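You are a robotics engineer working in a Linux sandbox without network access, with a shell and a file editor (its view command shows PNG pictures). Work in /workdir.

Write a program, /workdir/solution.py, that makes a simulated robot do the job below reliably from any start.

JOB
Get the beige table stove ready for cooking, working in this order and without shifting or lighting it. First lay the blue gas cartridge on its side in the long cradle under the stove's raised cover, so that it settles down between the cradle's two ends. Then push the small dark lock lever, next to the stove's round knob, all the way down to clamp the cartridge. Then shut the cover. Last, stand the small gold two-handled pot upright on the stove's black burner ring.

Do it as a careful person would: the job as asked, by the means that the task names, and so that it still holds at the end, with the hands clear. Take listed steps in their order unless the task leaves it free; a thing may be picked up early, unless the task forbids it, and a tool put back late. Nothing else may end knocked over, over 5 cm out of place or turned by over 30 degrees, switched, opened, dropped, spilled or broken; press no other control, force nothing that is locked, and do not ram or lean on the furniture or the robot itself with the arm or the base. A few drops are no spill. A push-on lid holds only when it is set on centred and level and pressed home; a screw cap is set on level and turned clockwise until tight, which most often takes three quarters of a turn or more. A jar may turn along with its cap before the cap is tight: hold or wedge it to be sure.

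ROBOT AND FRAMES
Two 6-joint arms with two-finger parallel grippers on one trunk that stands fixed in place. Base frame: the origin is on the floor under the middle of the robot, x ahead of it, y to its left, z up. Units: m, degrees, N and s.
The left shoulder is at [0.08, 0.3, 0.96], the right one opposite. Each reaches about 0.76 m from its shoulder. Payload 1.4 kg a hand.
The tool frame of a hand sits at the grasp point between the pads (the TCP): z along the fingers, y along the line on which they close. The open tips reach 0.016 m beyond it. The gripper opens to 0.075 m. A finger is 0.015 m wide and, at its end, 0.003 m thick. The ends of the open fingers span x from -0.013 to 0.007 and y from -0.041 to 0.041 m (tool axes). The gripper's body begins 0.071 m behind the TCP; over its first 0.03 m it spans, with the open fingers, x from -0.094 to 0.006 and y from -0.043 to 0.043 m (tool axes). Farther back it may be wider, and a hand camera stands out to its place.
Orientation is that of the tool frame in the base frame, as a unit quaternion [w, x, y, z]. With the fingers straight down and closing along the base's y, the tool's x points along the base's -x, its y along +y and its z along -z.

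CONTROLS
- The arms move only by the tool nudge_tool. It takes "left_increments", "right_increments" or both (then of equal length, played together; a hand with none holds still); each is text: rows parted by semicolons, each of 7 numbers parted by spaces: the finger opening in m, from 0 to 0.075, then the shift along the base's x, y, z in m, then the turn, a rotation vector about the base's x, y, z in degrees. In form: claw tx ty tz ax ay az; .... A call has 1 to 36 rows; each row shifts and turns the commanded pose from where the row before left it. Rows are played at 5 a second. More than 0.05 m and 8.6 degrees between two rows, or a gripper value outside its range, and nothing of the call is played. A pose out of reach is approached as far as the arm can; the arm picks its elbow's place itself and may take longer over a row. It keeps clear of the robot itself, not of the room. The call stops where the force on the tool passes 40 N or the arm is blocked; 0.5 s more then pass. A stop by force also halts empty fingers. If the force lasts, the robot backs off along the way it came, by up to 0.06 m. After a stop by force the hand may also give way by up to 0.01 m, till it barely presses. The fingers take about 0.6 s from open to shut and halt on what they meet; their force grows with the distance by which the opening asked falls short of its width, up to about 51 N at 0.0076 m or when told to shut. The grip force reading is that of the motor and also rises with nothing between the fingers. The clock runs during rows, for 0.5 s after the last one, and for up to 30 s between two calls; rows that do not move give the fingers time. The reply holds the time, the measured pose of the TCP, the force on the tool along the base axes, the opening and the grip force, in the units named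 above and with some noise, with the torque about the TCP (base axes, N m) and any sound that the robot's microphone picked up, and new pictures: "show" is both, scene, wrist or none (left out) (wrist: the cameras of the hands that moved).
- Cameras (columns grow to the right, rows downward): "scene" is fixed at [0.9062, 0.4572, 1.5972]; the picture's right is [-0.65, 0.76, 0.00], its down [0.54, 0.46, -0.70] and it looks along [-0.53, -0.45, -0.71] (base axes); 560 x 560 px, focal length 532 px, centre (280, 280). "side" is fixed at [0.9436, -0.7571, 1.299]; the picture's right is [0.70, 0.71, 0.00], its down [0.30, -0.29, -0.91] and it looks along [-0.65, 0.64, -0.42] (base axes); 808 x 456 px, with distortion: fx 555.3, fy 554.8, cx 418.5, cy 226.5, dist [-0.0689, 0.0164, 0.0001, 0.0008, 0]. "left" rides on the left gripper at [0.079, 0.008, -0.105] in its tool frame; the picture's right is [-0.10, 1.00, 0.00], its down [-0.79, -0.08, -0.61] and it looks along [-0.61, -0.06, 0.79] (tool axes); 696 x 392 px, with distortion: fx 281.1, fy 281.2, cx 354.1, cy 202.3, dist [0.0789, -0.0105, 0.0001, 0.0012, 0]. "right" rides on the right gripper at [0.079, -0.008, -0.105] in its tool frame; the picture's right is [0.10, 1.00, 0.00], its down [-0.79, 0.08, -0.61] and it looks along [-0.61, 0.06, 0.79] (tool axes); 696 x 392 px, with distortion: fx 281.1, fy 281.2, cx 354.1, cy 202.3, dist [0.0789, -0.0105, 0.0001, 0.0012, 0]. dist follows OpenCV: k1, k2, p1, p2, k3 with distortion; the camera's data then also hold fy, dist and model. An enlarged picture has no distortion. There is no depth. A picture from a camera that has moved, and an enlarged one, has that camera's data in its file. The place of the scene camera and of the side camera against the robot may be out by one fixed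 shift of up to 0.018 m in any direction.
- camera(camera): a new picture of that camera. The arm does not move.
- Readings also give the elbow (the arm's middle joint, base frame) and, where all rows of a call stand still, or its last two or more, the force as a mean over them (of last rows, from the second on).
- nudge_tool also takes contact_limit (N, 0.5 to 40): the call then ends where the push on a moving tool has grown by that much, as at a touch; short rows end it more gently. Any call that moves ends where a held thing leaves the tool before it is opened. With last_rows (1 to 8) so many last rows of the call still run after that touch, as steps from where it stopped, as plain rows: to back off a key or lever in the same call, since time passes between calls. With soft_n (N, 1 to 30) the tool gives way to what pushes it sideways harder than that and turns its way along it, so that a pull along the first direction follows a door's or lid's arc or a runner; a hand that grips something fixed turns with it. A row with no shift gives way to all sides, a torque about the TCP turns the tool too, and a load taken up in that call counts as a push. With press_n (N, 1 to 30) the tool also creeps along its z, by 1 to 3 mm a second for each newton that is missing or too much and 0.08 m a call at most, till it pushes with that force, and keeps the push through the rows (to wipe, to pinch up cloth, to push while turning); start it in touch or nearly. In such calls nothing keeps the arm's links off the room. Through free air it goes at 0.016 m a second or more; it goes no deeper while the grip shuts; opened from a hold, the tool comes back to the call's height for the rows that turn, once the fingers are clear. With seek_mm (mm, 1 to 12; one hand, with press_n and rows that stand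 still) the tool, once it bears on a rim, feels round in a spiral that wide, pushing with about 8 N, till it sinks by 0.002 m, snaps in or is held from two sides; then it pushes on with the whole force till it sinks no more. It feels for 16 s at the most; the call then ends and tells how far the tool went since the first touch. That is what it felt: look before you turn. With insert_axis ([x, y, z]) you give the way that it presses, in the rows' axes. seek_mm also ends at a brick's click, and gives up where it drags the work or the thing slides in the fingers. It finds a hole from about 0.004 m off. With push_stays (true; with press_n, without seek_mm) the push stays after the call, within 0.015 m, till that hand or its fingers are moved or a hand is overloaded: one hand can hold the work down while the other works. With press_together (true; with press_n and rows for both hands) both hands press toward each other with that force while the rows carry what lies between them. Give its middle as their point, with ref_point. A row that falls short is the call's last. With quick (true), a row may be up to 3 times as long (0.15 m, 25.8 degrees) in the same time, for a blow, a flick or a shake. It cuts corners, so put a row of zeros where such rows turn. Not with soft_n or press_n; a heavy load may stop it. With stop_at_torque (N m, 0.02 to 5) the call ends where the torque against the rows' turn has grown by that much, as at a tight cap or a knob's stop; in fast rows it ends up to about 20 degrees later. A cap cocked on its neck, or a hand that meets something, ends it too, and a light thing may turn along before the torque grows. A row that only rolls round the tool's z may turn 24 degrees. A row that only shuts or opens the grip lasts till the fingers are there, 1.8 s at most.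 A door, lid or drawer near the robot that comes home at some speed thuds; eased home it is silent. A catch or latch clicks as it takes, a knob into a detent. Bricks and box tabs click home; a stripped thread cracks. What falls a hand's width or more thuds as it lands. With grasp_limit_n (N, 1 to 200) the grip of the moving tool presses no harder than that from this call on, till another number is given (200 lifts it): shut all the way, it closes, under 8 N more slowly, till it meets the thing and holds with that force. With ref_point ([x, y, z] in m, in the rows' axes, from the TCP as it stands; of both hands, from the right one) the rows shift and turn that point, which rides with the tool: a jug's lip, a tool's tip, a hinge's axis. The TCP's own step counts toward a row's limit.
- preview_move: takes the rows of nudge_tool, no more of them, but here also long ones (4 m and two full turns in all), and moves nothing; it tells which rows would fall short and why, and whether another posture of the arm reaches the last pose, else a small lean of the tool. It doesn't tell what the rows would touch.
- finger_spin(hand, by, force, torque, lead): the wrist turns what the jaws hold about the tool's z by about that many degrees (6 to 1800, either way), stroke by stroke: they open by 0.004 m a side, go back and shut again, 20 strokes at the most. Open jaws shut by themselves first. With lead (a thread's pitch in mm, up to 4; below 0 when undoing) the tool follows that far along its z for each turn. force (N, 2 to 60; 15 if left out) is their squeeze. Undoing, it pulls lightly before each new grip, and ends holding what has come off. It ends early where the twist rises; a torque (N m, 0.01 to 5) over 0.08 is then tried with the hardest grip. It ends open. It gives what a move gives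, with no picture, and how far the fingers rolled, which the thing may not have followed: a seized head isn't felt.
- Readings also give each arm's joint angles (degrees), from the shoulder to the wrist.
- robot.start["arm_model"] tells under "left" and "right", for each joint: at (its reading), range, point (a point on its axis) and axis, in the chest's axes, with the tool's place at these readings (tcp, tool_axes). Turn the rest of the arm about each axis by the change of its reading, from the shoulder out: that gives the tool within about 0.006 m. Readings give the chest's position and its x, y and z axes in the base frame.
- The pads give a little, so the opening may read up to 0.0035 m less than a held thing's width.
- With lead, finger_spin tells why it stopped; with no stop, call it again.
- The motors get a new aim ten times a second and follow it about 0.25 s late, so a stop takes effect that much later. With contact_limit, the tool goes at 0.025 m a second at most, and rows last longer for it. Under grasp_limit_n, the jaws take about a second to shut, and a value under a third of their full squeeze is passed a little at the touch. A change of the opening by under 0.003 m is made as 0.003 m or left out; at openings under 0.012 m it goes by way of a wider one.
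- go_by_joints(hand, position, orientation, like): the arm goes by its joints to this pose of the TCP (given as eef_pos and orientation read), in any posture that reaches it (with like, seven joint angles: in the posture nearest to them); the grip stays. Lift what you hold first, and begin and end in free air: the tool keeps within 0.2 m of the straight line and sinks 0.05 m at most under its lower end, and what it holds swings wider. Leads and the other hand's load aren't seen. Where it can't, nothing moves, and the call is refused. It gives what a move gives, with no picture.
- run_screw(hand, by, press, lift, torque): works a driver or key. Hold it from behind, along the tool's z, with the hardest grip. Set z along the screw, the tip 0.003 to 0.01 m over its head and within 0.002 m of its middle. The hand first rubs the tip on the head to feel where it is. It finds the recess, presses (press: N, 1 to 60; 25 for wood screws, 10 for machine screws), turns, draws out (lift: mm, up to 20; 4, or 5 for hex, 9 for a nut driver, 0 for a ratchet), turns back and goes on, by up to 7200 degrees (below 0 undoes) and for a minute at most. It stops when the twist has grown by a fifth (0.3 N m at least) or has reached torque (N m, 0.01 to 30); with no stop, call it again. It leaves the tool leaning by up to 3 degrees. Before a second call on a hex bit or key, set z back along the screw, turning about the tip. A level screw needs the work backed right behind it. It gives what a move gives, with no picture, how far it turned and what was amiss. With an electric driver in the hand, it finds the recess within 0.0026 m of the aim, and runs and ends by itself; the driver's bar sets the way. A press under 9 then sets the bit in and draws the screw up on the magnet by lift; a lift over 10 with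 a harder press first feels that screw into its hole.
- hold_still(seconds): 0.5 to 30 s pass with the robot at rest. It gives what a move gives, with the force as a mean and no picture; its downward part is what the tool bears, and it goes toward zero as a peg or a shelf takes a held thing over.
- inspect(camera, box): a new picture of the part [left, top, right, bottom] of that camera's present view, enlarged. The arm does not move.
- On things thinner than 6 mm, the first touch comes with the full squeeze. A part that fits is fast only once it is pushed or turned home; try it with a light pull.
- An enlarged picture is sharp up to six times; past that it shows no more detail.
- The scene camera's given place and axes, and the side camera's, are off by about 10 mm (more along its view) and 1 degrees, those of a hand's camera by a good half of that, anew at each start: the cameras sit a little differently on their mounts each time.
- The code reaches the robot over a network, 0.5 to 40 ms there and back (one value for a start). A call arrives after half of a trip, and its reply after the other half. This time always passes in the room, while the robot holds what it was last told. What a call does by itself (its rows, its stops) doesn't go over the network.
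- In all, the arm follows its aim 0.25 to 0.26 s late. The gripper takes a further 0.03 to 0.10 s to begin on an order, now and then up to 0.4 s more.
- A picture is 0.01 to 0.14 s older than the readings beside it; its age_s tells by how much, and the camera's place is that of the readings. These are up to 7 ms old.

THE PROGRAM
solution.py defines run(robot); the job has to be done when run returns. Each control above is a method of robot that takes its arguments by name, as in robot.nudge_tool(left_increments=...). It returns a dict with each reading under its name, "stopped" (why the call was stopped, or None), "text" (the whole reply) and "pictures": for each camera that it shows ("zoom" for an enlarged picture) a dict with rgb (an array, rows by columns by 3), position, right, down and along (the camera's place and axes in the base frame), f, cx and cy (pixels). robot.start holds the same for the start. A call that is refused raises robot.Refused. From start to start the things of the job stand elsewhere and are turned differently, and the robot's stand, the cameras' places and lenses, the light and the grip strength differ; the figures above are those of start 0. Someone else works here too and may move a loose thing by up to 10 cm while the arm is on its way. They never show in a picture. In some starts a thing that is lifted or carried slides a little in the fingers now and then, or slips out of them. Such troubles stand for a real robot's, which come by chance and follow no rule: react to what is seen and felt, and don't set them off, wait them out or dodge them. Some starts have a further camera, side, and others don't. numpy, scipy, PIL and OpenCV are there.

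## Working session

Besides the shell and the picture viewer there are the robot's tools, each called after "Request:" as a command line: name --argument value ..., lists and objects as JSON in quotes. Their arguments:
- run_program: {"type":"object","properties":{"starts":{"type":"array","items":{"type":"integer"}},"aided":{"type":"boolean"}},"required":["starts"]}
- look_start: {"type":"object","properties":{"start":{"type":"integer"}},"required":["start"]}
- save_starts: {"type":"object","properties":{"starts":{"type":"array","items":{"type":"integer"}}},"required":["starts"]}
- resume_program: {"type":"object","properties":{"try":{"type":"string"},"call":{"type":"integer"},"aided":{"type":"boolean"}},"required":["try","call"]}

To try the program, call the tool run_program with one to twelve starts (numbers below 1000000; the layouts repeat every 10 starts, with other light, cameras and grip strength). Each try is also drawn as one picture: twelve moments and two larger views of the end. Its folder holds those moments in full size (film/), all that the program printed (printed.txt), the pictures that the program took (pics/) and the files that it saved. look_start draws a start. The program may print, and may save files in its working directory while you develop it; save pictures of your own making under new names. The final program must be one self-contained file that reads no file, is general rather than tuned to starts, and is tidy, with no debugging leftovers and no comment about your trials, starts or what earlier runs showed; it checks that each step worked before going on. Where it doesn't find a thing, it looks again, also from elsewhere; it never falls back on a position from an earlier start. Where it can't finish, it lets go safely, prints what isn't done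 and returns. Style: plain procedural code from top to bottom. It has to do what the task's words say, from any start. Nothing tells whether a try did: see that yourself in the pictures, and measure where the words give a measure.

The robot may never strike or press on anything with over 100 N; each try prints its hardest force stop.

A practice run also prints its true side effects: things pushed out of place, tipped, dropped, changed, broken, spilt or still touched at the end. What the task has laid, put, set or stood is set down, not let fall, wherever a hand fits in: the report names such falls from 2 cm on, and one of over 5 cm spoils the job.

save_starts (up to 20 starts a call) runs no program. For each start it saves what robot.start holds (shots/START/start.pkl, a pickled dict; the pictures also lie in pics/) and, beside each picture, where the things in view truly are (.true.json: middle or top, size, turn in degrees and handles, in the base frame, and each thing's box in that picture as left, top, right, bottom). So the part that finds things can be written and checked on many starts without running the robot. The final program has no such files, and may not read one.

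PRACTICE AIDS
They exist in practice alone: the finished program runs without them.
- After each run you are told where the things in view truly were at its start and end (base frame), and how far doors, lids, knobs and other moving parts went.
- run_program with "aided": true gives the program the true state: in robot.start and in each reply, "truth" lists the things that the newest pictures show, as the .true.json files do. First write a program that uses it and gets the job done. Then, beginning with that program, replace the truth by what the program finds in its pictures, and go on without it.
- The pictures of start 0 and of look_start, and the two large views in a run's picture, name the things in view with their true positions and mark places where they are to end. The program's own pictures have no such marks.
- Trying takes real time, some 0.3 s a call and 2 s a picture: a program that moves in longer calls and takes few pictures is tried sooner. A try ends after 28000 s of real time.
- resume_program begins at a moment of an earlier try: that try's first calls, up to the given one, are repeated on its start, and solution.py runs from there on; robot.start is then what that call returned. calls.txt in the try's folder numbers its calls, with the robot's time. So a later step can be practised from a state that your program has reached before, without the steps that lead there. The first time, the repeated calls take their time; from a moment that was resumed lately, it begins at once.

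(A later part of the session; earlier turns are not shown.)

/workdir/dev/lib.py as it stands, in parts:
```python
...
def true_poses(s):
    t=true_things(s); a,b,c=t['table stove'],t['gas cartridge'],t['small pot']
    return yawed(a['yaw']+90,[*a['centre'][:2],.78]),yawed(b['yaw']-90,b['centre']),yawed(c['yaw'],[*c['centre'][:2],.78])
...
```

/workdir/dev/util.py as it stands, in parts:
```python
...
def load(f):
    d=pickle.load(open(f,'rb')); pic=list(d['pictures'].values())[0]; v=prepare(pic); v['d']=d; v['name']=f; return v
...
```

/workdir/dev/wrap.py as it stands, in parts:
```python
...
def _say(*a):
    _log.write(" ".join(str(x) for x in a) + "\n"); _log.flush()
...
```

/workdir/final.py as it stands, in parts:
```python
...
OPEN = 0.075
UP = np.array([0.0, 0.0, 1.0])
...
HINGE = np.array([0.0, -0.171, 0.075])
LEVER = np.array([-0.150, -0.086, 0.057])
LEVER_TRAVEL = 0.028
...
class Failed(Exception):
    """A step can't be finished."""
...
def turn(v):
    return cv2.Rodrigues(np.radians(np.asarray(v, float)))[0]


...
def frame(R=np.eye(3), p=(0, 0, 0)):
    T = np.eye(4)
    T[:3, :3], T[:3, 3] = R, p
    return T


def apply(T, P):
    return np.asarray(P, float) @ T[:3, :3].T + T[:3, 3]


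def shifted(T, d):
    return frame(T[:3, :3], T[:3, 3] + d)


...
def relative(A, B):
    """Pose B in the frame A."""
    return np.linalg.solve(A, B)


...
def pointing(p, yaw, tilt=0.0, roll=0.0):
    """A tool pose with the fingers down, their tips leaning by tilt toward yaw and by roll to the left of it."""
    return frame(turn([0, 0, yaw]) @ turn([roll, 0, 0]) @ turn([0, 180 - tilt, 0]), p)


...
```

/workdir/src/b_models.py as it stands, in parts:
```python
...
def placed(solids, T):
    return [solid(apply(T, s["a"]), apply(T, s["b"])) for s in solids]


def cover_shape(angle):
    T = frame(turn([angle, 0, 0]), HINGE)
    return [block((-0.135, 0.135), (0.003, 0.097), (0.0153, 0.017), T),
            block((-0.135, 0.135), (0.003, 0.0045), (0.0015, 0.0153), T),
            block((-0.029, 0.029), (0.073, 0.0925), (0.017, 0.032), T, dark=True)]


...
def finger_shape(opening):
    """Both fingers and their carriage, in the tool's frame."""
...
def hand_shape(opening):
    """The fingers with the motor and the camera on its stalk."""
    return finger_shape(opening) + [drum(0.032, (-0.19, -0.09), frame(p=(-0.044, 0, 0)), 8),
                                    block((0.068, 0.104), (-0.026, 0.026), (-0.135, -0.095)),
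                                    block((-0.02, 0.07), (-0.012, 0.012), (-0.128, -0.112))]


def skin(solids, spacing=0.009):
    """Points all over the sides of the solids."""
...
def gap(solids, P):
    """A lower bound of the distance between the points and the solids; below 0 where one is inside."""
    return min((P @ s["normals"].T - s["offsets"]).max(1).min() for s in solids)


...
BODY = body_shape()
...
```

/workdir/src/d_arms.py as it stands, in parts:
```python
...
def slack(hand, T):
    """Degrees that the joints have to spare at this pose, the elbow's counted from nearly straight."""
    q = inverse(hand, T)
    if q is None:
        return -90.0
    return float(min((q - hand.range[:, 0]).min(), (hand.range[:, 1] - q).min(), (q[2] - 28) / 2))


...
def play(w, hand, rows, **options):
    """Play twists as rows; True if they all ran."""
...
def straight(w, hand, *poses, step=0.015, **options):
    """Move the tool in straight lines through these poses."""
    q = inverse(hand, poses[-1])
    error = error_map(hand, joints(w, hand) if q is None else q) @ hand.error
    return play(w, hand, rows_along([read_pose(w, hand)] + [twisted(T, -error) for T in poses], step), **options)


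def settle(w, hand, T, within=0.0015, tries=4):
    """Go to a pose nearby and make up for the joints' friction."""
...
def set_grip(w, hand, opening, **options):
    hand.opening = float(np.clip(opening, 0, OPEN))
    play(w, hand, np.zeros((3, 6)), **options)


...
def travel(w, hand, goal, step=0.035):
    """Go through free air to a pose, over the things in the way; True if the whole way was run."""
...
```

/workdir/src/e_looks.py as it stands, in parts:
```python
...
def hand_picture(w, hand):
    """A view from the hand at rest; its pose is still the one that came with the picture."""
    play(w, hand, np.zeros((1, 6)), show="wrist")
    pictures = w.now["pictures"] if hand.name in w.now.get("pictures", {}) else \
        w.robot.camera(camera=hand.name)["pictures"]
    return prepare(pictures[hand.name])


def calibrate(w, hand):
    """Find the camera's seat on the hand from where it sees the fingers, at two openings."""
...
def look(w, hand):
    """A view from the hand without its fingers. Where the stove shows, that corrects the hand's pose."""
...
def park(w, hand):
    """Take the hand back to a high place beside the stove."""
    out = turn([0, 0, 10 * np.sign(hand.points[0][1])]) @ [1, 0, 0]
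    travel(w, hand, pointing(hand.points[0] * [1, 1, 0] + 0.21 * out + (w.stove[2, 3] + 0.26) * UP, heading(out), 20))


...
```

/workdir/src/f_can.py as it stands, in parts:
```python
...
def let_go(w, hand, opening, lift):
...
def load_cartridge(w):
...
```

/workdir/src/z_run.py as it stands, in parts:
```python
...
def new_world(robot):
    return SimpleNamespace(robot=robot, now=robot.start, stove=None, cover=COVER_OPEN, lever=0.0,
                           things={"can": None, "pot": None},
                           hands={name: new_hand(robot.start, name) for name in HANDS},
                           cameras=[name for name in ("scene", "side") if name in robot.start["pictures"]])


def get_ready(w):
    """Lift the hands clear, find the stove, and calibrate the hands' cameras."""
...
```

```bash
cd /workdir; cat src/f_can.py src/z_run.py dev/wrap.py build.sh dev/lib.py dev/mt.py
```

```text
# ---------------------------------------------------------------- the cartridge

def can_grasp(side, along, tilt, roll=0.0):
    """The tool's pose in the cartridge's frame; side is 1 with the camera toward the nozzle, -1 the other way."""
    return frame(turn([roll, 0, 0])) @ pointing((along, 0, 0.003), 90 + 90 * side, tilt)


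def seat_pose(w, above=0.0):
    return w.stove @ yawed(180, SEAT + above * UP)


def plan_can_grasp(w, hand, can, final):
    """The best way to take a cartridge lying at that pose, or None. A final grasp also suits the cradle."""
    points, solids = skin(hand_shape(OPEN)), obstacles(w, "can")[:]
    stove = placed(stove_shape(w), w.stove)
    if final:
        ways = product((1,), (-0.006, 0.006, 0.018, -0.018), (20, 24, 15), (0, 10, -10, 20, -20))
    else:
        ways = product((1, -1), (-0.006, 0.01, -0.022, 0.025, -0.04, -0.055), (10, 0, 20, 28), (0, 10, -10, 20, -20))
    for way in sorted(ways, key=lambda way: abs(way[1] + 0.006) / 0.012 + abs(way[3]) / 8):
        poses = [shifted(can @ can_grasp(*way), z * can[:3, :3] @ turn([way[3], 0, 0])[:, 2]) for z in (0, 0.035, 0.07)]
        if min(gap(stove, apply(T, points)) for T in poses) < 0.012 or gap(solids, apply(poses[0], points)) < 0.003:
            continue
        if final:
            poses += [seat_pose(w, z) @ can_grasp(*way[:3]) for z in (0, 0.08)]
        if all(slack(hand, T) > 4 for T in (poses[0], *poses[2:])):
            return way
    return None


def take_can(w, hand, way):
    """Come down on the cartridge, watching it, and grip it. False if it has moved or isn't gripped."""
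    def above(z):
        can = w.things["can"]
        return shifted(can @ can_grasp(*way), z * can[:3, :3] @ turn([way[3], 0, 0])[:, 2])

    travel(w, hand, above(0.07))
    for z in (0.045, 0.0):
        if not follow(w, hand, "can"):
            straight(w, hand, above(0.07))
            return False
        settle(w, hand, above(z + 0.02), 0.002, 3)
        settle(w, hand, above(z), 0.002, 3)
    if follow(w, hand, "can"):
        settle(w, hand, above(0.0), 0.0025, 2)
        set_grip(w, hand, 0.0)
        if 0.058 < width(w, hand) < 0.069:
            hand.held, hand.grip = "can", np.linalg.inv(can_grasp(*way[:3]))
            return True
        set_grip(w, hand, OPEN)
    straight(w, hand, above(0.07))
    return False


def holds(w, hand):
    """Whether the thing is still in the fingers. If not, they open and its place counts as unknown."""
    if hand.held and width(w, hand) < {"can": 0.056, "pot": 0.0004}[hand.held]:
        w.things[hand.held], hand.held = None, None
    return hand.held is not None


def level_can(T):
    return yawed(heading(T[:3, 0]), T[:3, 3])


def carry(w, hand, *poses, **options):
    """Move the held thing in straight lines through these poses; False if it was lost on the way."""
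    straight(w, hand, *[T @ np.linalg.inv(hand.grip) for T in poses], **options)
    return holds(w, hand)


def clear_of_cover(w, can):
    """The pose to which a cartridge has to be drawn out from under the raised cover."""
    reach = apply(relative(w.stove, can), skin(CAN, 0.03))
    reach = reach[np.abs(reach[:, 0]) < 0.16]
    pull = max(0.0, reach[:, 1].max() + 0.262) if len(reach) and reach[:, 1].min() < HINGE[1] else 0.0
    return shifted(can, -pull * w.stove[:3, 1])


def plan_rest(w, hand, way):
    """A place on the table where the cartridge, taken that way, can be laid to be taken anew for the cradle."""
    can = w.things["can"]
    spots = apply(w.stove, grid((-0.01, -0.39, CAN_RADIUS), (0.03, 0.045), 0.03))
    spots = sorted(spots, key=lambda p: np.linalg.norm(p - can[:3, 3]) + outward(hand, p)[1])
    for spot, swing in product(spots, (0, 35, 72, -72)):
        if way[0] < 0 or swing == 0:
            pass
        rest = yawed(heading(outward(hand, spot)[0]) + 180 + swing, spot)
        options = [rest]
        if abs(swing) == 72:
            first = (heading(can[:3, 0]) - heading(outward(hand, spot)[0]) + 180) % 360 - 180
            options = [yawed(heading(outward(hand, spot)[0]) + np.sign(first * swing) * 102, spot)]
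        for rest in options:
            if min(slack(hand, shifted(rest, z * UP) @ can_grasp(*way[:3])) for z in (0, 0.07)) > 4 \
                    and plan_can_grasp(w, hand, rest, True):
                return rest
    raise Failed("there is no place to turn the cartridge")


def lay_aside(w, hand, rest):
    """Carry the cartridge close over the table to another place, and lay it down."""
    can = level_can(tool_pose(w, hand) @ hand.grip)
    lift = 0.015 * UP
    ends = [inverse(hand, T @ np.linalg.inv(hand.grip)) for T in (can, rest)]
    swing = (heading(rest[:3, 0]) - heading(can[:3, 0]) + 180) % 360 - 180
    if ends[0] is not None and swing * (ends[1][5] - ends[0][5]) * hand.axes[5][2] < 0 and abs(swing) > 60:
        swing -= 360 * np.sign(swing)
    path = [shifted(can, lift), shifted(clear_of_cover(w, can), lift)]
    path += [yawed(heading(can[:3, 0]) + t * swing, rest[:3, 3] + lift) for t in (0, 0.33, 0.67, 1)]
    if not carry(w, hand, *path):
        return
    check_grip(w, hand, look(w, hand))
    carry(w, hand, shifted(rest, -0.002 * UP), step=0.005)
    settle(w, hand, shifted(rest, -0.001 * UP) @ np.linalg.inv(hand.grip), 0.003, 2)
    let_go(w, hand, OPEN, 0.07)


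def let_go(w, hand, opening, lift):
    T = tool_pose(w, hand)
    if hand.held:
        pose = T @ hand.grip
        w.things[hand.held], hand.held = level_can(pose), None
    set_grip(w, hand, opening)
    straight(w, hand, shifted(T, 0.5 * lift * UP), step=0.008)
    straight(w, hand, shifted(T, lift * UP))


def lay_in_cradle(w, hand):
    """Carry the held cartridge over the cover, line it up with the cradle and lay it in."""
    can = level_can(tool_pose(w, hand) @ hand.grip)
    out = clear_of_cover(w, can)
    if not carry(w, hand, shifted(can, 0.012 * UP), shifted(out, 0.012 * UP), shifted(out, 0.05 * UP)):
        return
    check_grip(w, hand, look(w, hand))
    travel(w, hand, seat_pose(w, 0.08) @ np.linalg.inv(hand.grip), 0.025)
    for above in (0.07, 0.045, 0.02, 0.0):
        if not holds(w, hand):
            return
        check_grip(w, hand, look(w, hand))
        settle(w, hand, seat_pose(w, above) @ np.linalg.inv(hand.grip), 0.0015, 3)
    check_grip(w, hand, look(w, hand))
    let_go(w, hand, 0.072, 0.08)


def can_in_cradle(w, hand):
    """Look whether the cartridge lies down in the cradle."""
    w.things["can"] = seat_pose(w)
    view = look(w, hand)
    T = seat_pose(w)
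    fit = align(view, wire(CAN, 0.003), T, spread((0.008, 0.005, 0.004), (0.1, 3, 2), T[:3, :3]), None,
                placed(stove_shape(w), w.stove))
    ends = apply(relative(w.stove, fit.pose), [(0.09, 0, 0), (-0.09, 0, 0)])
    if fit.score > 0.3 and coloured(view, "can", fit.pose) and ends[:, 2].max() < SEAT[2] + 0.007:
        w.things["can"] = level_can(fit.pose)
        return True
    w.things["can"] = None
    return False


def load_cartridge(w):
    hand = w.hands["right"]
    for _ in range(12):
        if w.things["can"] is None:
            set_grip(w, hand, OPEN)
            locate(w, hand, "can")
        way = plan_can_grasp(w, hand, w.things["can"], True)
        rest = None
        if way is None:
            way = plan_can_grasp(w, hand, w.things["can"], False)
            if way is None:
                raise Failed("the cartridge lies where it can't be taken")
            rest = plan_rest(w, hand, way)
        if not take_can(w, hand, way):
            w.things["can"] = None
        elif rest is not None:
            lay_aside(w, hand, rest)
        else:
            lay_in_cradle(w, hand)
            if can_in_cradle(w, hand):
                return
    raise Failed("the cartridge didn't get into the cradle")


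# ---------------------------------------------------------------- the job

def new_world(robot):
    return SimpleNamespace(robot=robot, now=robot.start, stove=None, cover=COVER_OPEN, lever=0.0,
                           things={"can": None, "pot": None},
                           hands={name: new_hand(robot.start, name) for name in HANDS},
                           cameras=[name for name in ("scene", "side") if name in robot.start["pictures"]])


def get_ready(w):
    """Lift the hands clear, find the stove, and calibrate the hands' cameras."""
    for hand in w.hands.values():
        straight(w, hand, shifted(tool_pose(w, hand), 0.1 * UP), step=0.025)
    find_stove(w)
    for hand in w.hands.values():
        park(w, hand)


def run(robot):
    w = new_world(robot)
    get_ready(w)
    hand = w.hands["right"]
    travel(w, hand, pointing(apply(w.stove, (-0.12, -0.42, 0.2)), -10, 0))
    calibrate(w, hand)
    park(w, hand)
    load_cartridge(w)
    park(w, hand)

# ---- development wrapper (not part of the final program)
import pickle as _pk, time as _tm, traceback as _tb, sys as _sys
_log = open("log.txt", "w")
_n = [0]
_W = [None]
def _say(*a):
    _log.write(" ".join(str(x) for x in a) + "\n"); _log.flush()
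def _mm(v): return np.round(np.asarray(v) * 1000, 1).tolist()
def _ps(T):
    w = _W[0]
    if T is None: return "None"
    U = relative(w.stove, T) if w is not None and w.stove is not None else T
    return "%s h%.1f p%.1f" % (_mm(U[:3, 3]), heading(U[:3, 0]), np.degrees(np.arcsin(U[2, 0])))
def _wrap(name, after):
    f = globals()[name]
    def g(*a, **k):
        r = f(*a, **k); after(r, *a, **k); return r
    globals()[name] = g
def _after_world(r, *a): _W[0] = r
_wrap("new_world", _after_world)
def _after_play(r, w, hand, rows, **o):
    if np.abs(rows).max() == 0 and o.get("show"): return
    n = w.now
    _say("  t%.1f %s %s(%s) n%d d%s -> %s F%s w%.4f g%.0f%s%s" % (n["time"], hand.name[0], _sys._getframe(3).f_code.co_name, _sys._getframe(2).f_code.co_name, len(rows), _mm(np.sum(rows, 0)[:3]), _ps(tool_pose(w, hand)), n[hand.name + "_wrist_force"], width(w, hand), n[hand.name + "_finger_force"],
        " STOP " + str(n["stopped"]) if n["stopped"] else "", "".join(" | " + l for l in n["text"].split("\n") if "reach" in l or "sound" in l or "hear" in l)))
_wrap("play", _after_play)
def _after_align(r, view, model, T, cov, pivot=None, screens=(), tries=4):
    who = _sys._getframe(2).f_code.co_name
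    if who.startswith("search"): return
    _note(who, view, [(model, r.pose, screens)])
    _say("    #%d %s score %.2f seen %.0f odd %.1f twist %s %s -> %s" % (_n[0], who, r.score, r.seen, r.odd, _mm(r.twist[:3]), np.round(r.twist[3:], 1).tolist(), _ps(r.pose) if who not in ("look", "room_view", "calibrate") else ""))
_wrap("align", _after_align)
def _note(who, view, items):
    _n[0] += 1
    im = np.clip(np.exp(view["log"]) - 25, 0, 255).astype(np.uint8)[..., ::-1].copy()
    im[view["valid"] == 0] //= 2
    for model, T, screens in items:
        for u in outline(view, model, T, screens)["uv"]:
            cv2.circle(im, tuple(np.rint(u * 8).astype(int).tolist()), 6, (0, 255, 0), -1, cv2.LINE_AA, 3)
    cv2.imwrite("d%03d_%s.jpg" % (_n[0], who), im)
def _after_search(shape):
    def after(r, view, middle, reach, screens):
        _note("search", view, [(wire(shape), r.pose, screens)] if r else [])
        _pk.dump(({k: (v.astype(np.float16) if k == "log" else v) for k, v in view.items() if k != "kept"}, middle, reach, _W[0].stove), open("s%03d.pkl" % _n[0], "wb"))
        _say("    #%d search" % _n[0], r and "score %.2f colour %.2f seen %.0f %s" % (r.score, r.colour, r.seen, _ps(r.pose)))
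    return after
_wrap("search_can", _after_search(CAN)); _wrap("search_pot", _after_search(POT))
for _name in ("plan_can_grasp", "plan_pot", "take_can", "can_in_cradle", "calibrate", "follow", "lever_depth", "cover_angle", "pot_on_ring", "take_pot"):
    if _name in globals():
        _wrap(_name, lambda r, *a, _name=_name, **k: _say(" =", _name, np.round(r, 3) if isinstance(r, (tuple, float)) and np.ndim(r[0] if isinstance(r, tuple) else r) == 0 else (r if isinstance(r, (bool, np.bool_)) or r is None else "")))
_wrap("find_stove", lambda r, w: _say(" = stove", np.round(w.stove[:3, 3], 4), round(heading(w.stove[:3, 0]), 1)))
_run = run
def run(robot):
    t = _tm.process_time()
    try:
        _run(robot)
    except Exception:
        _say(_tb.format_exc()); print(_tb.format_exc()[-600:])
    _say("cpu %.0f" % (_tm.process_time() - t))
#!/bin/bash
cd /workdir; cat src/[a-z]_*.py > final.py
if [ "$1" = final ]; then cp final.py solution.py; else cat final.py $@ dev/wrap.py > solution.py; fi
python3 -m pyflakes final.py 2>/dev/null; python3 -c "import solution" && rm -f log.txt
import glob, pickle, json, sys, os, re, time
for _f in sorted(glob.glob('/workdir/src/[a-z]_*.py')): exec(compile(open(_f).read(),_f,'exec'))
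def true_things(s):
    T={}
    for f in glob.glob('/workdir/shots/%d/pics/*.true.json'%(s%10)):
        for t in json.load(open(f))['things']: T[t['name']]=t
    return T
def true_poses(s):
    t=true_things(s); a,b,c=t['table stove'],t['gas cartridge'],t['small pot']
    return yawed(a['yaw']+90,[*a['centre'][:2],.78]),yawed(b['yaw']-90,b['centre']),yawed(c['yaw'],[*c['centre'][:2],.78])
def image(v,sc=1):
    im=np.clip(np.exp(v['log'])-25,0,255).astype(np.uint8)[...,::-1].copy(); im[v['valid']==0]//=2
    return cv2.resize(im,None,fx=sc,fy=sc,interpolation=cv2.INTER_CUBIC)
def draw(v,model,T,im,screens=(),sc=1,col=(0,255,0)):
    for u in outline(v,model,T,screens)['uv']: cv2.circle(im,tuple(np.rint(((u+.5)*sc-.5)*8).astype(int).tolist()),6,col,-1,cv2.LINE_AA,3)
    return im
def tile(ims,cols,out='/workdir/v.png'):
    H=max(i.shape[0] for i in ims);W=max(i.shape[1] for i in ims); rows=(len(ims)+cols-1)//cols
    M=np.zeros((rows*H,cols*W,3),np.uint8)
    for k,i in enumerate(ims): M[k//cols*H:k//cols*H+i.shape[0],k%cols*W:k%cols*W+i.shape[1]]=i
    cv2.imwrite(out,M)
def err(T,U): return '%s %s'%(np.round((T[:3,3]-U[:3,3])*1000).astype(int),np.round(turn_between(U,T)).astype(int))
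import sys,cv2,numpy as np
# usage: mt.py out cols scale files...
out,cols,sc=sys.argv[1],int(sys.argv[2]),float(sys.argv[3])
ims=[cv2.imread(f) for f in sys.argv[4:]]
ims=[cv2.resize(i,None,fx=sc,fy=sc,interpolation=cv2.INTER_AREA if sc<1 else cv2.INTER_CUBIC) for i in ims]
H=max(i.shape[0] for i in ims);W=max(i.shape[1] for i in ims)
rows=(len(ims)+cols-1)//cols
M=np.zeros((rows*H,cols*W,3),np.uint8)
for k,(i,f) in enumerate(zip(ims,sys.argv[4:])):
    y,x=k//cols*H,k%cols*W
    M[y:y+i.shape[0],x:x+i.shape[1]]=i
    cv2.putText(M,'/'.join(f.split('/')[-3:]).replace('pics/','').replace('.png','')[-28:],(x+4,y+14),0,0.45,(0,255,0),1)
cv2.imwrite(out,M)
```

```bash
cd /workdir; ls runs/005_start1 | head -80; cat runs/005_start1/log.txt | cut -c1-210; cat runs/005_start1/printed.txt
```

```text
calls.txt
d001_calibrate.jpg
d002_calibrate.jpg
d003_room_view.jpg
d004_search.jpg
d005_look.jpg
d006_search.jpg
d007_look.jpg
d008_follow.jpg
d009_look.jpg
d010_follow.jpg
d011_look.jpg
d012_follow.jpg
d013_look.jpg
d014_check_grip.jpg
d015_look.jpg
d016_check_grip.jpg
d017_look.jpg
d018_check_grip.jpg
d019_look.jpg
d020_check_grip.jpg
d021_look.jpg
d022_check_grip.jpg
d023_look.jpg
d024_check_grip.jpg
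d025_look.jpg
d026_can_in_cradle.jpg
film
film.png
log.txt
pics
printed.txt
s004.pkl
s006.pkl
solution.py
  t1.4 l get_ready(straight) n4 d[0.0, 0.0, 100.0] -> [395.7, 297.1, 979.9] h179.4 p0.8 F[-4.2, 0.0, -3.8] w0.0750 g0
  t2.8 r get_ready(straight) n4 d[0.0, 0.0, 100.0] -> [396.9, -299.9, 979.5] h-179.5 p0.5 F[-4.5, 0.5, -3.0] w0.0750 g0
 = stove [0.4083 0.0514 0.7632] 0.1
  t16.0 l park(travel) n7 d[-128.8, 38.9, 43.0] -> [-138.7, 284.5, 265.3] h-170.4 p-20.4 F[2.8, -0.5, 3.9] w0.0750 g0
  t18.1 r park(travel) n7 d[-130.8, -36.5, 42.6] -> [-141.9, -387.1, 263.4] h169.7 p-20.2 F[1.9, 0.5, 3.7] w0.0750 g0
  t19.5 r run(travel) n4 d[22.1, -32.4, -63.4] -> [-122.1, -418.5, 200.1] h169.6 p-0.7 F[-3.1, 1.3, -1.7] w0.0750 g0
  t20.8 r calibrate(set_grip) n3 d[0.0, 0.0, 0.0] -> [-121.5, -418.6, 199.5] h169.6 p-0.1 F[-3.0, 1.3, -2.2] w0.0400 g0
    #1 calibrate score 0.76 seen 111 odd 1.2 twist [3.0, 5.0, -2.0] [0.0, -0.0, 0.0] -> 
  t23.6 r calibrate(set_grip) n3 d[0.0, 0.0, 0.0] -> [-121.4, -418.8, 199.6] h169.9 p-0.1 F[-2.3, 1.6, -1.2] w0.0750 g0
    #2 calibrate score 0.64 seen 111 odd 1.2 twist [3.1, 5.3, -2.3] [0.1, -0.0, 0.0] -> 
 = calibrate True
  t26.5 r park(travel) n4 d[-21.1, 31.1, 60.6] -> [-140.6, -388.1, 261.3] h170.1 p-20.0 F[1.7, -0.6, 0.7] w0.0750 g0
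  t27.6 r load_cartridge(set_grip) n3 d[0.0, 0.0, 0.0] -> [-140.6, -387.9, 261.3] h170.1 p-20.0 F[1.1, -0.9, 1.5] w0.0750 g0
    #3 room_view score 0.70 seen 1415 odd 0.5 twist [-3.6, -0.9, 3.7] [0.1, -0.3, -0.1] -> 
    #4 search score 0.61 colour 0.50 seen 140 [24.0, -299.5, 32.9] h168.6 p0.2
  t34.3 r locate(travel) n3 d[13.5, 67.8, 8.3] -> [-130.6, -321.5, 266.8] h-172.6 p-21.6 F[-3.9, -1.6, -4.9] w0.0750 g0
    #5 look score 0.62 seen 1023 odd 1.9 twist [15.3, 3.7, 15.5] [-1.3, -0.6, 2.9] -> 
    #6 search score 0.74 colour 0.40 seen 243 [19.4, -301.2, 38.6] h169.0 p-0.2
 = plan_can_grasp [ 1.e+00 -6.e-03  2.e+01 -2.e+01]
  t42.0 r take_can(travel) n8 d[166.6, -2.0, -145.0] -> [20.3, -326.4, 110.5] h162.3 p-19.3 F[-4.8, 1.0, -0.5] w0.0750 g0
    #7 look score 0.61 seen 177 odd 0.6 twist [-1.4, -2.9, 0.7] [-0.3, -0.2, -0.0] -> 
    #8 follow score 0.72 seen 136 odd 1.2 twist [2.6, 1.9, -3.1] [-0.1, -0.5, -0.6] -> [22.0, -299.3, 35.6] h168.4 p-0.6
 = follow True
  t44.8 r settle(straight) n1 d[1.2, 0.4, -10.4] -> [27.4, -323.7, 103.9] h160.9 p-19.6 F[0.2, -0.2, 2.4] w0.0750 g0
  t45.6 r settle(straight) n1 d[-4.3, 0.5, -4.5] -> [24.3, -323.4, 98.4] h161.0 p-18.7 F[-0.4, 1.6, 1.6] w0.0750 g0
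  t46.5 r settle(straight) n2 d[0.2, 6.9, -17.7] -> [23.4, -316.5, 80.7] h161.4 p-18.3 F[0.5, 0.1, 2.0] w0.0750 g0
    #9 look score 0.59 seen 147 odd 0.9 twist [-0.4, 1.6, -0.3] [-0.0, 0.0, 0.2] -> 
    #10 follow score 0.70 seen 158 odd 0.6 twist [0.5, 0.2, -1.2] [-0.2, -0.8, -0.1] -> [22.5, -299.0, 34.3] h168.3 p-0.8
 = follow True
  t49.7 r settle(straight) n2 d[3.0, 10.3, -25.0] -> [26.9, -307.5, 55.9] h160.9 p-18.7 F[-0.2, -0.1, 3.4] w0.0750 g0
  t50.6 r settle(straight) n2 d[1.3, 6.3, -18.8] -> [28.8, -301.6, 38.1] h161.3 p-18.7 F[-0.8, -0.2, 1.6] w0.0750 g0
    #11 look score 0.59 seen 104 odd 0.6 twist [-0.5, -0.5, 0.9] [-0.1, -0.1, 0.1] -> 
    #12 follow score 0.64 seen 141 odd 0.3 twist [-1.0, 0.5, -0.7] [0.0, 0.0, -0.0] -> [21.5, -298.5, 33.6] h168.3 p0.0
 = follow True
  t54.0 r take_can(set_grip) n3 d[0.0, 0.0, 0.0] -> [29.2, -300.8, 37.1] h161.2 p-18.7 F[0.3, -0.7, 2.6] w0.0654 g58
 = take_can True
  t56.0 r carry(straight) n7 d[0.3, -6.8, 50.8] -> [17.2, -306.9, 67.6] h168.4 p-17.0 F[0.4, 1.4, -5.5] w0.0654 g58
    #13 look score 0.61 seen 100 odd 0.9 twist [0.7, -1.6, 1.0] [-0.2, 0.0, -0.3] -> 
    #14 check_grip score 0.67 seen 120 odd 0.4 twist [-2.1, 0.0, -0.6] [0.0, -0.0, 0.1] -> [8.5, -304.2, 63.3] h168.4 p3.0
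  t63.1 r lay_in_cradle(travel) n18 d[5.2, 189.9, 66.0] -> [26.5, -119.6, 139.6] h-179.9 p-20.4 F[1.8, 0.7, 0.5] w0.0654 g58
    #15 look score 0.59 seen 236 odd 1.0 twist [1.8, 1.0, 0.8] [1.0, -0.1, 0.2] -> 
    #16 check_grip score 0.64 seen 120 odd 0.1 twist [-0.2, 0.1, -0.0] [-0.0, 0.3, 0.1] -> [16.1, -120.4, 135.2] h-179.9 p0.0
  t66.2 r settle(straight) n2 d[-2.2, 3.1, -16.2] -> [22.6, -118.6, 119.8] h179.9 p-20.2 F[2.2, 1.6, -1.5] w0.0654 g58
  t66.9 r settle(straight) n1 d[-0.4, 1.7, 2.9] -> [21.7, -118.1, 119.6] h180.0 p-20.1 F[-2.3, -1.3, -3.9] w0.0654 g58
  t67.6 r settle(straight) n1 d[0.5, 1.2, 3.1] -> [21.9, -117.6, 119.9] h180.0 p-20.2 F[-1.4, -1.6, -4.1] w0.0654 g58
    #17 look score 0.53 seen 260 odd 0.4 twist [-0.4, 0.6, 0.1] [0.0, -0.1, 0.1] -> 
    #18 check_grip score 0.63 seen 120 odd 0.0 twist [-0.1, -0.0, 0.0] [-0.0, -0.0, -0.0] -> [14.1, -118.6, 116.5] h179.9 p0.2
  t70.7 r settle(straight) n2 d[-0.2, 1.4, -22.5] -> [23.2, -116.5, 104.7] h179.7 p-21.0 F[5.5, 3.4, -2.7] w0.0654 g58
  t71.4 r settle(straight) n1 d[-1.0, -0.4, -7.1] -> [22.1, -116.3, 101.6] h179.9 p-20.6 F[2.7, 2.6, -0.8] w0.0654 g58
  t72.1 r settle(straight) n1 d[0.1, -0.6, -4.0] -> [21.9, -117.1, 96.3] h179.7 p-20.2 F[-2.4, -1.6, -2.1] w0.0654 g58
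    #19 look score 0.52 seen 268 odd 0.4 twist [-0.3, 0.1, -0.7] [-0.0, -0.0, -0.1] -> 
    #20 check_grip score 0.61 seen 120 odd 0.1 twist [0.1, 0.0, -0.1] [-0.0, -0.0, 0.0] -> [13.9, -116.9, 93.4] h180.0 p0.1
  t75.2 r settle(straight) n2 d[0.1, -0.3, -24.4] -> [22.1, -116.7, 73.4] h179.8 p-20.3 F[-0.2, -0.7, -1.2] w0.0654 g58
    #21 look score 0.48 seen 177 odd 0.4 twist [-0.6, -0.2, 0.2] [-0.0, -0.1, -0.1] -> 
    #22 check_grip score 0.68 seen 119 odd 0.1 twist [-0.1, -0.1, 0.3] [0.0, -0.1, -0.0] -> [14.4, -116.8, 69.7] h180.0 p-0.0
  t78.1 r settle(straight) n2 d[-0.5, -0.4, -20.7] -> [22.5, -116.6, 57.1] h179.9 p-20.3 F[3.0, 1.4, 1.4] w0.0653 g57
  t78.8 r settle(straight) n1 d[-0.3, -0.3, -4.5] -> [22.5, -116.5, 56.7] h179.9 p-20.3 F[0.7, 0.3, 4.6] w0.0653 g57
  t79.5 r settle(straight) n1 d[-0.3, -0.4, -4.1] -> [22.9, -117.2, 56.7] h179.7 p-20.3 F[5.3, 3.7, 5.0] w0.0653 g58
    #23 look score 0.49 seen 133 odd 0.5 twist [-0.1, 0.5, 0.2] [-0.2, -0.1, 0.1] -> 
    #24 check_grip score 0.70 seen 114 odd 0.4 twist [-0.6, 0.0, -0.4] [-0.0, -1.5, 0.2] -> [14.3, -118.1, 52.2] h179.9 p-1.6
  t87.2 r let_go(set_grip) n3 d[0.0, 0.0, 0.0] -> [23.2, -118.2, 56.3] h179.5 p-20.5 F[1.1, 1.6, 5.5] w0.0656 g0
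  t88.8 r let_go(straight) n5 d[-0.1, 0.3, 40.0] -> [18.2, -119.7, 61.6] h179.0 p-18.9 F[-3.8, -1.7, -12.4] w0.0659 g0
  t90.3 r let_go(straight) n5 d[4.9, 1.9, 74.8] -> [31.8, -112.3, 154.4] h179.9 p-22.0 F[-3.8, -2.4, -2.6] w0.0722 g0
    #25 look score 0.66 seen 491 odd 2.0 twist [-4.0, -3.2, -0.0] [0.2, 0.4, -1.0] -> 
    #26 can_in_cradle score 0.81 seen 100 odd 1.0 twist [1.6, 3.1, 2.8] [0.0, -0.8, 0.2] -> [15.6, -114.1, 51.8] h-179.8 p-0.8
 = can_in_cradle True
  t97.3 r park(travel) n14 d[-178.3, -281.3, 105.3] -> [-138.4, -387.1, 269.9] h169.9 p-21.3 F[4.2, 2.0, 4.5] w0.0722 g0
cpu 40
```

```bash
cd /workdir; rm -f v.png; python3 dev/mt.py v.png 2 0.9 runs/005_start1/d005_look.jpg runs/005_start1/d015_look.jpg runs/005_start1/d023_look.jpg runs/005_start1/d025_look.jpg; ls runs/00[1-4]*/pics | head -60 | tr '\n' ' '
```

```text
runs/002_start0/pics: 000_left.json 000_left.png 000_right.json 000_right.png 000_scene.json 000_scene.png 000_side.json 000_side.png 005_right.json 005_right.png 008_right.json 008_right.png 010_right.json 010_right.png 011_zoom.json 011_zoom.png 013_right.json 013_right.png 015_right.json 015_right.png 017_right.json 017_right.png 018_zoom.json 018_zoom.png 019_zoom.json 019_zoom.png  runs/003_start5/pics: 000_left.json 000_left.png 000_right.json 000_right.png 000_scene.json 000_scene.png 000_side.json 000_side.png 006_zoom.json 006_zoom.png 007_zoom.json 007_zoom.png 008_zoom.json 008_zoom.png 009_zoom.json 009_zoom.png 010_right.json 010_right.png 011_zoom.json 011_zoom.png 012_left.json 012_left.png 013_zoom.json 013_zoom.png 015_right.json 015_right.png 018_right.json 018_right.png 019_zoom.json 019_zoom.png 020_zoom.json 
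```

View /workdir/v.png

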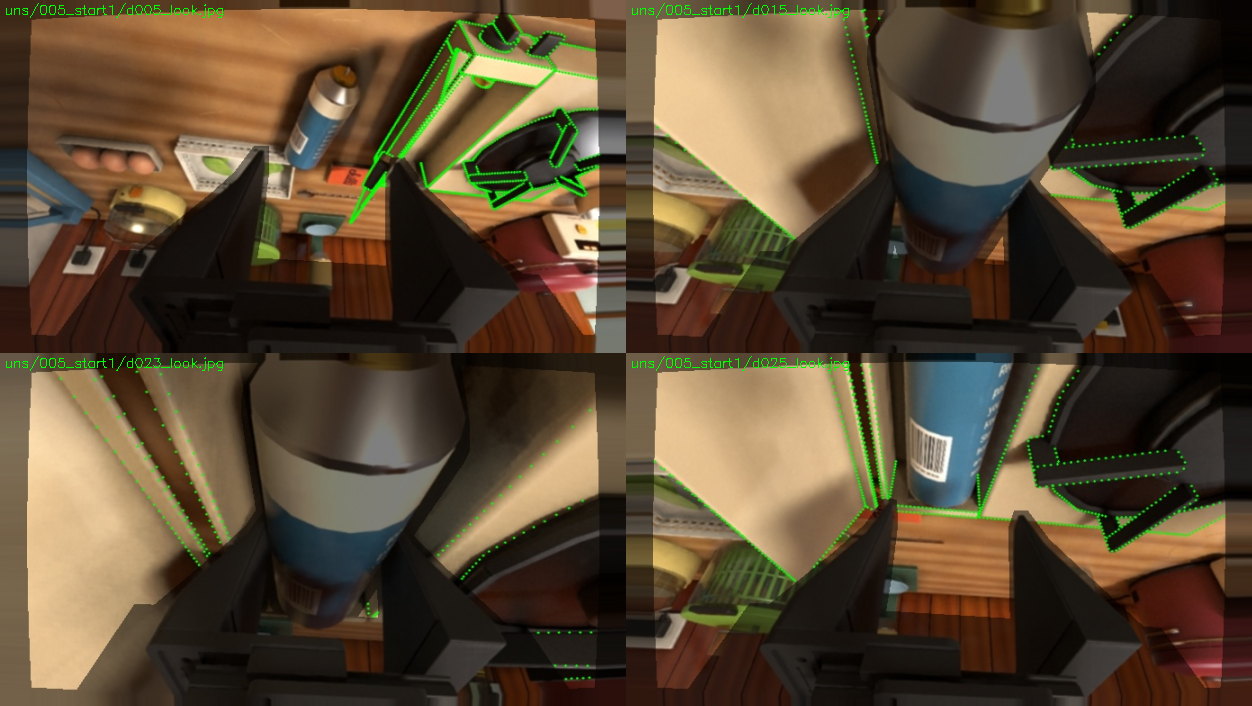

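```bash
cd /workdir; python3 - <<'E'
import re
s=open('src/f_can.py').read()
s=s.replace("pointing((along, 0, 0.003), 90 + 90 * side, tilt)","pointing((along, 0, 0.007), 90 + 90 * side, tilt)")
s=s.replace("for above in (0.07, 0.045, 0.02, 0.0):","for above in (0.07, 0.045, 0.022, 0.007):")
s=s.replace("let_go(w, hand, 0.072, 0.08)","let_go(w, hand, 0.0685, 0.08)")
open('src/f_can.py','w').write(s)
E
cat > src/g_lever.py <<'E'
# ---------------------------------------------------------------- the lever

def touching(p, yaw, tilt, roll):
    """The pose in which the lowest part of the shut fingers is at p."""
    T = pointing((0, 0, 0), yaw, tilt, roll)
    tips = apply(T, skin(finger_shape(0.0), 0.003))
    return shifted(T, p - tips[tips[:, 2] < tips[:, 2].min() + 0.002].mean(0))


def plan_lever(w, hand):
    """The pose with the fingertips on the raised lever from which they can go down farthest from the stove."""
    points, solids = skin(hand_shape(0.0)), placed(BODY + cover_shape(w.cover), w.stove)
    options = []
    for way in product((45, 60, 75, 90), (0, 12, 24), (-14, -22, -30)):
        T = w.stove @ touching(LEVER, *way)
        poses = [shifted(T, z * UP) for z in (0.05, 0, -LEVER_TRAVEL)]
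        spare = min(slack(hand, U) for U in poses)
        if spare > 4:
            tips = points[:, 2] > 0.004
            room = min(gap(solids, apply(U, points[~tips])) for U in poses)
            options.append((min(room, 0.012) + 0.00003 * (min(spare, 20) + way[2] - way[1]), T, way, room, spare))
    if not options:
        raise Failed("the lever is out of reach")
    return max(options, key=lambda option: option[0])
E
cat > dev/x1.py <<'E'

def run(robot):
    w = new_world(robot)
    get_ready(w)
    hand = w.hands["right"]
    travel(w, hand, pointing(apply(w.stove, (-0.12, -0.42, 0.2)), -10, 0))
    calibrate(w, hand)
    park(w, hand)
    load_cartridge(w)
    _, T, way, room, spare = plan_lever(w, hand)
    _say("lever way", way, room, spare)
    travel(w, hand, shifted(T, 0.06 * UP))
    look(w, hand)
    set_grip(w, hand, 0.0)
    for z in (0.035, 0.012):
        look(w, hand)
        settle(w, hand, shifted(T, z * UP))
    look(w, hand)
    for k in range(16):
        play(w, hand, [[0, 0, -0.0025, 0, 0, 0]] * 2)
        _say(w.now["text"][-200:].replace("\n", " | ") if k in (0,) else "")
        if k % 4 == 3: look(w, hand)
        if w.now["right_wrist_force"][2] > 22: break
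    play(w, hand, [[0, 0, 0.01, 0, 0, 0]] * (k // 2 + 1))
    w.lever = LEVER_TRAVEL
    settle(w, hand, shifted(T, 0.03 * UP))
    set_grip(w, hand, OPEN)
    look(w, hand)
    robot.camera(camera="scene")
    # cover
    def edge(a, out=0.0):
        return w.stove @ frame(np.eye(3), apply(frame(turn([a, 0, 0]), HINGE), (-0.08, 0.097 + out, 0.016)))
    def pose(a, out):
        return w.stove @ pointing(relative(w.stove, edge(a, out))[:3, 3], 0, 20, (a - 90) * 0.8)
    travel(w, hand, pose(115, 0.05))
    set_grip(w, hand, 0.03)
    look(w, hand)
    settle(w, hand, pose(115, 0.025))
    look(w, hand)
    settle(w, hand, pose(115, 0.0))
    for a in (105, 95, 85, 75, 65, 55):
        straight(w, hand, pose(a, 0.0), step=0.006)
        hand_picture(w, hand)
    robot.camera(camera="scene")
    straight(w, hand, pose(55, 0.05), step=0.006)
    hand_picture(w, hand)
    robot.camera(camera="scene")
E
./build.sh dev/x1.py; python3 - <<'E'
exec(open('/workdir/dev/lib.py').read())
for s in (1,0,2,3,5):
    st=pickle.load(open('shots/%d/start.pkl'%s,'rb'))
    w=new_world(SimpleNamespace(start=st)); w.stove=true_poses(s)[0]
    t=time.time(); r=plan_lever(w,w.hands['right']); print(s,w.stove[:2,3],r[2:],time.time()-t)
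E
```

```text
1 [0.422 0.052] ((90, 0, -22), np.float64(0.013066201476090278), 39.837197974040066) 1.0934412479400635
0 [0.522 0.002] ((90, 0, -22), np.float64(0.013066201476090333), 38.84791021392954) 1.1957309246063232
2 [0.472 0.002] ((90, 0, -22), np.float64(0.013066201476090333), 42.73836036562494) 1.2157585620880127
3 [0.522 0.002] ((90, 0, -22), np.float64(0.013066201476090333), 38.904716930868744) 1.1799969673156738
5 [0.522 0.002] ((90, 0, -22), np.float64(0.013066201476090333), 38.85235724315535) 1.2121496200561523
```

Request:
run_program --starts '[1]'

```text
start 1: the program ran to its end; ended at 261 s after 165 calls; force stops 0; side effects: none; picture: runs/006_start1/film.png
truly, at the start (base frame, m): gas cartridge middle [0.452, -0.247, 0.813], turned -101.0 degrees; cartridge bay top [0.433, -0.065, 0.796], turned -90.0 degrees; cartridge lock lever middle [0.275, -0.034, 0.834], slid to 0.0 (shut 0.0, open 0.028); cartridge cover middle [0.422, -0.153, 0.891], turned to 115.0 degrees (shut 0.0, open 115.0); small pot middle [0.396, 0.389, 0.818], turned -15.0 degrees; table stove ring top [0.422, 0.1, 0.895], turned -90.0 degrees; table stove middle [0.422, 0.052, 0.837], turned -90.0 degrees; table stove gas inlet middle [0.326, -0.065, 0.829], slid to -0.0 (shut 0.0, open 0.009); lettuce leaf middle [0.64, -0.33, 0.79], turned -10.0 degrees; basket middle [0.64, -0.385, 0.8], turned -90.0 degrees; cartridge clamp plate middle [0.544, -0.065, 0.825], slid to 0.0 (shut 0.0, open 0.028); steel rice bowl middle [0.595, 0.485, 0.808], turned -90.0 degrees; chilli pouch middle [0.63, -0.14, 0.79], turned 0.0 degrees; kelp pouch middle [0.63, -0.14, 0.783], turned 0.0 degrees; long spoon middle [0.745, -0.148, 0.783], turned -90.0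 degrees; rice cooker cook key middle [0.697, 0.53, 0.842], slid to -0.0 (shut 0.0, open 0.002)
truly, at the end (base frame, m): gas cartridge middle [0.42, -0.066, 0.829], turned 90.0 degrees; cartridge cover middle [0.422, -0.107, 0.903], turned to 57.8 degrees (shut 0.0, open 115.0); small pot middle [0.396, 0.389, 0.818], turned -15.0 degrees; table stove ring top [0.422, 0.1, 0.895], turned -90.0 degrees; table stove gas inlet middle [0.322, -0.065, 0.829], slid to 0.0037 (shut 0.0, open 0.009); table stove middle [0.422, 0.053, 0.837], turned -90.0 degrees; cartridge clamp plate middle [0.516, -0.065, 0.825], slid to 0.0277 (shut 0.0, open 0.028); chilli pouch middle [0.63, -0.14, 0.79], turned 0.0 degrees; kelp pouch middle [0.63, -0.14, 0.783], turned 0.0 degrees; steel rice bowl middle [0.595, 0.485, 0.808], turned -90.0 degrees; lettuce leaf middle [0.64, -0.33, 0.79], turned -10.0 degrees
truly, parts that move: cartridge lock lever slides from 0 (shut) to 28 (open) mm: 0 at the start, 0 to 28 on the way, 27.9 at the end; cartridge cover turns from 0 (shut) to 115 (open) degrees: 115 at the start, 57.8 to 115 on the way, 57.8 at the end; table stove gas inlet slides from 0 (shut) to 9 (open) mm: -0 at the start, -0 to 3.9 on the way, 3.7 at the end; cartridge clamp plate slides from 0 (shut) to 28 (open) mm: 0 at the start, 0 to 28 on the way, 27.7 at the end; rice cooker cook key slides from 0 (shut) to 2 (open) mm: -0 at the start, -0 to -0 on the way, -0 at the end; floor fan vanes turns from 0 (shut) to 180 (open) degrees: 0 at the start, 0 to 0 on the way, 0 at the end; table stove knob turns from 0 (shut) to 150 (open) degrees: 0 at the start, 0 to 0 on the way, 0 at the end
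```

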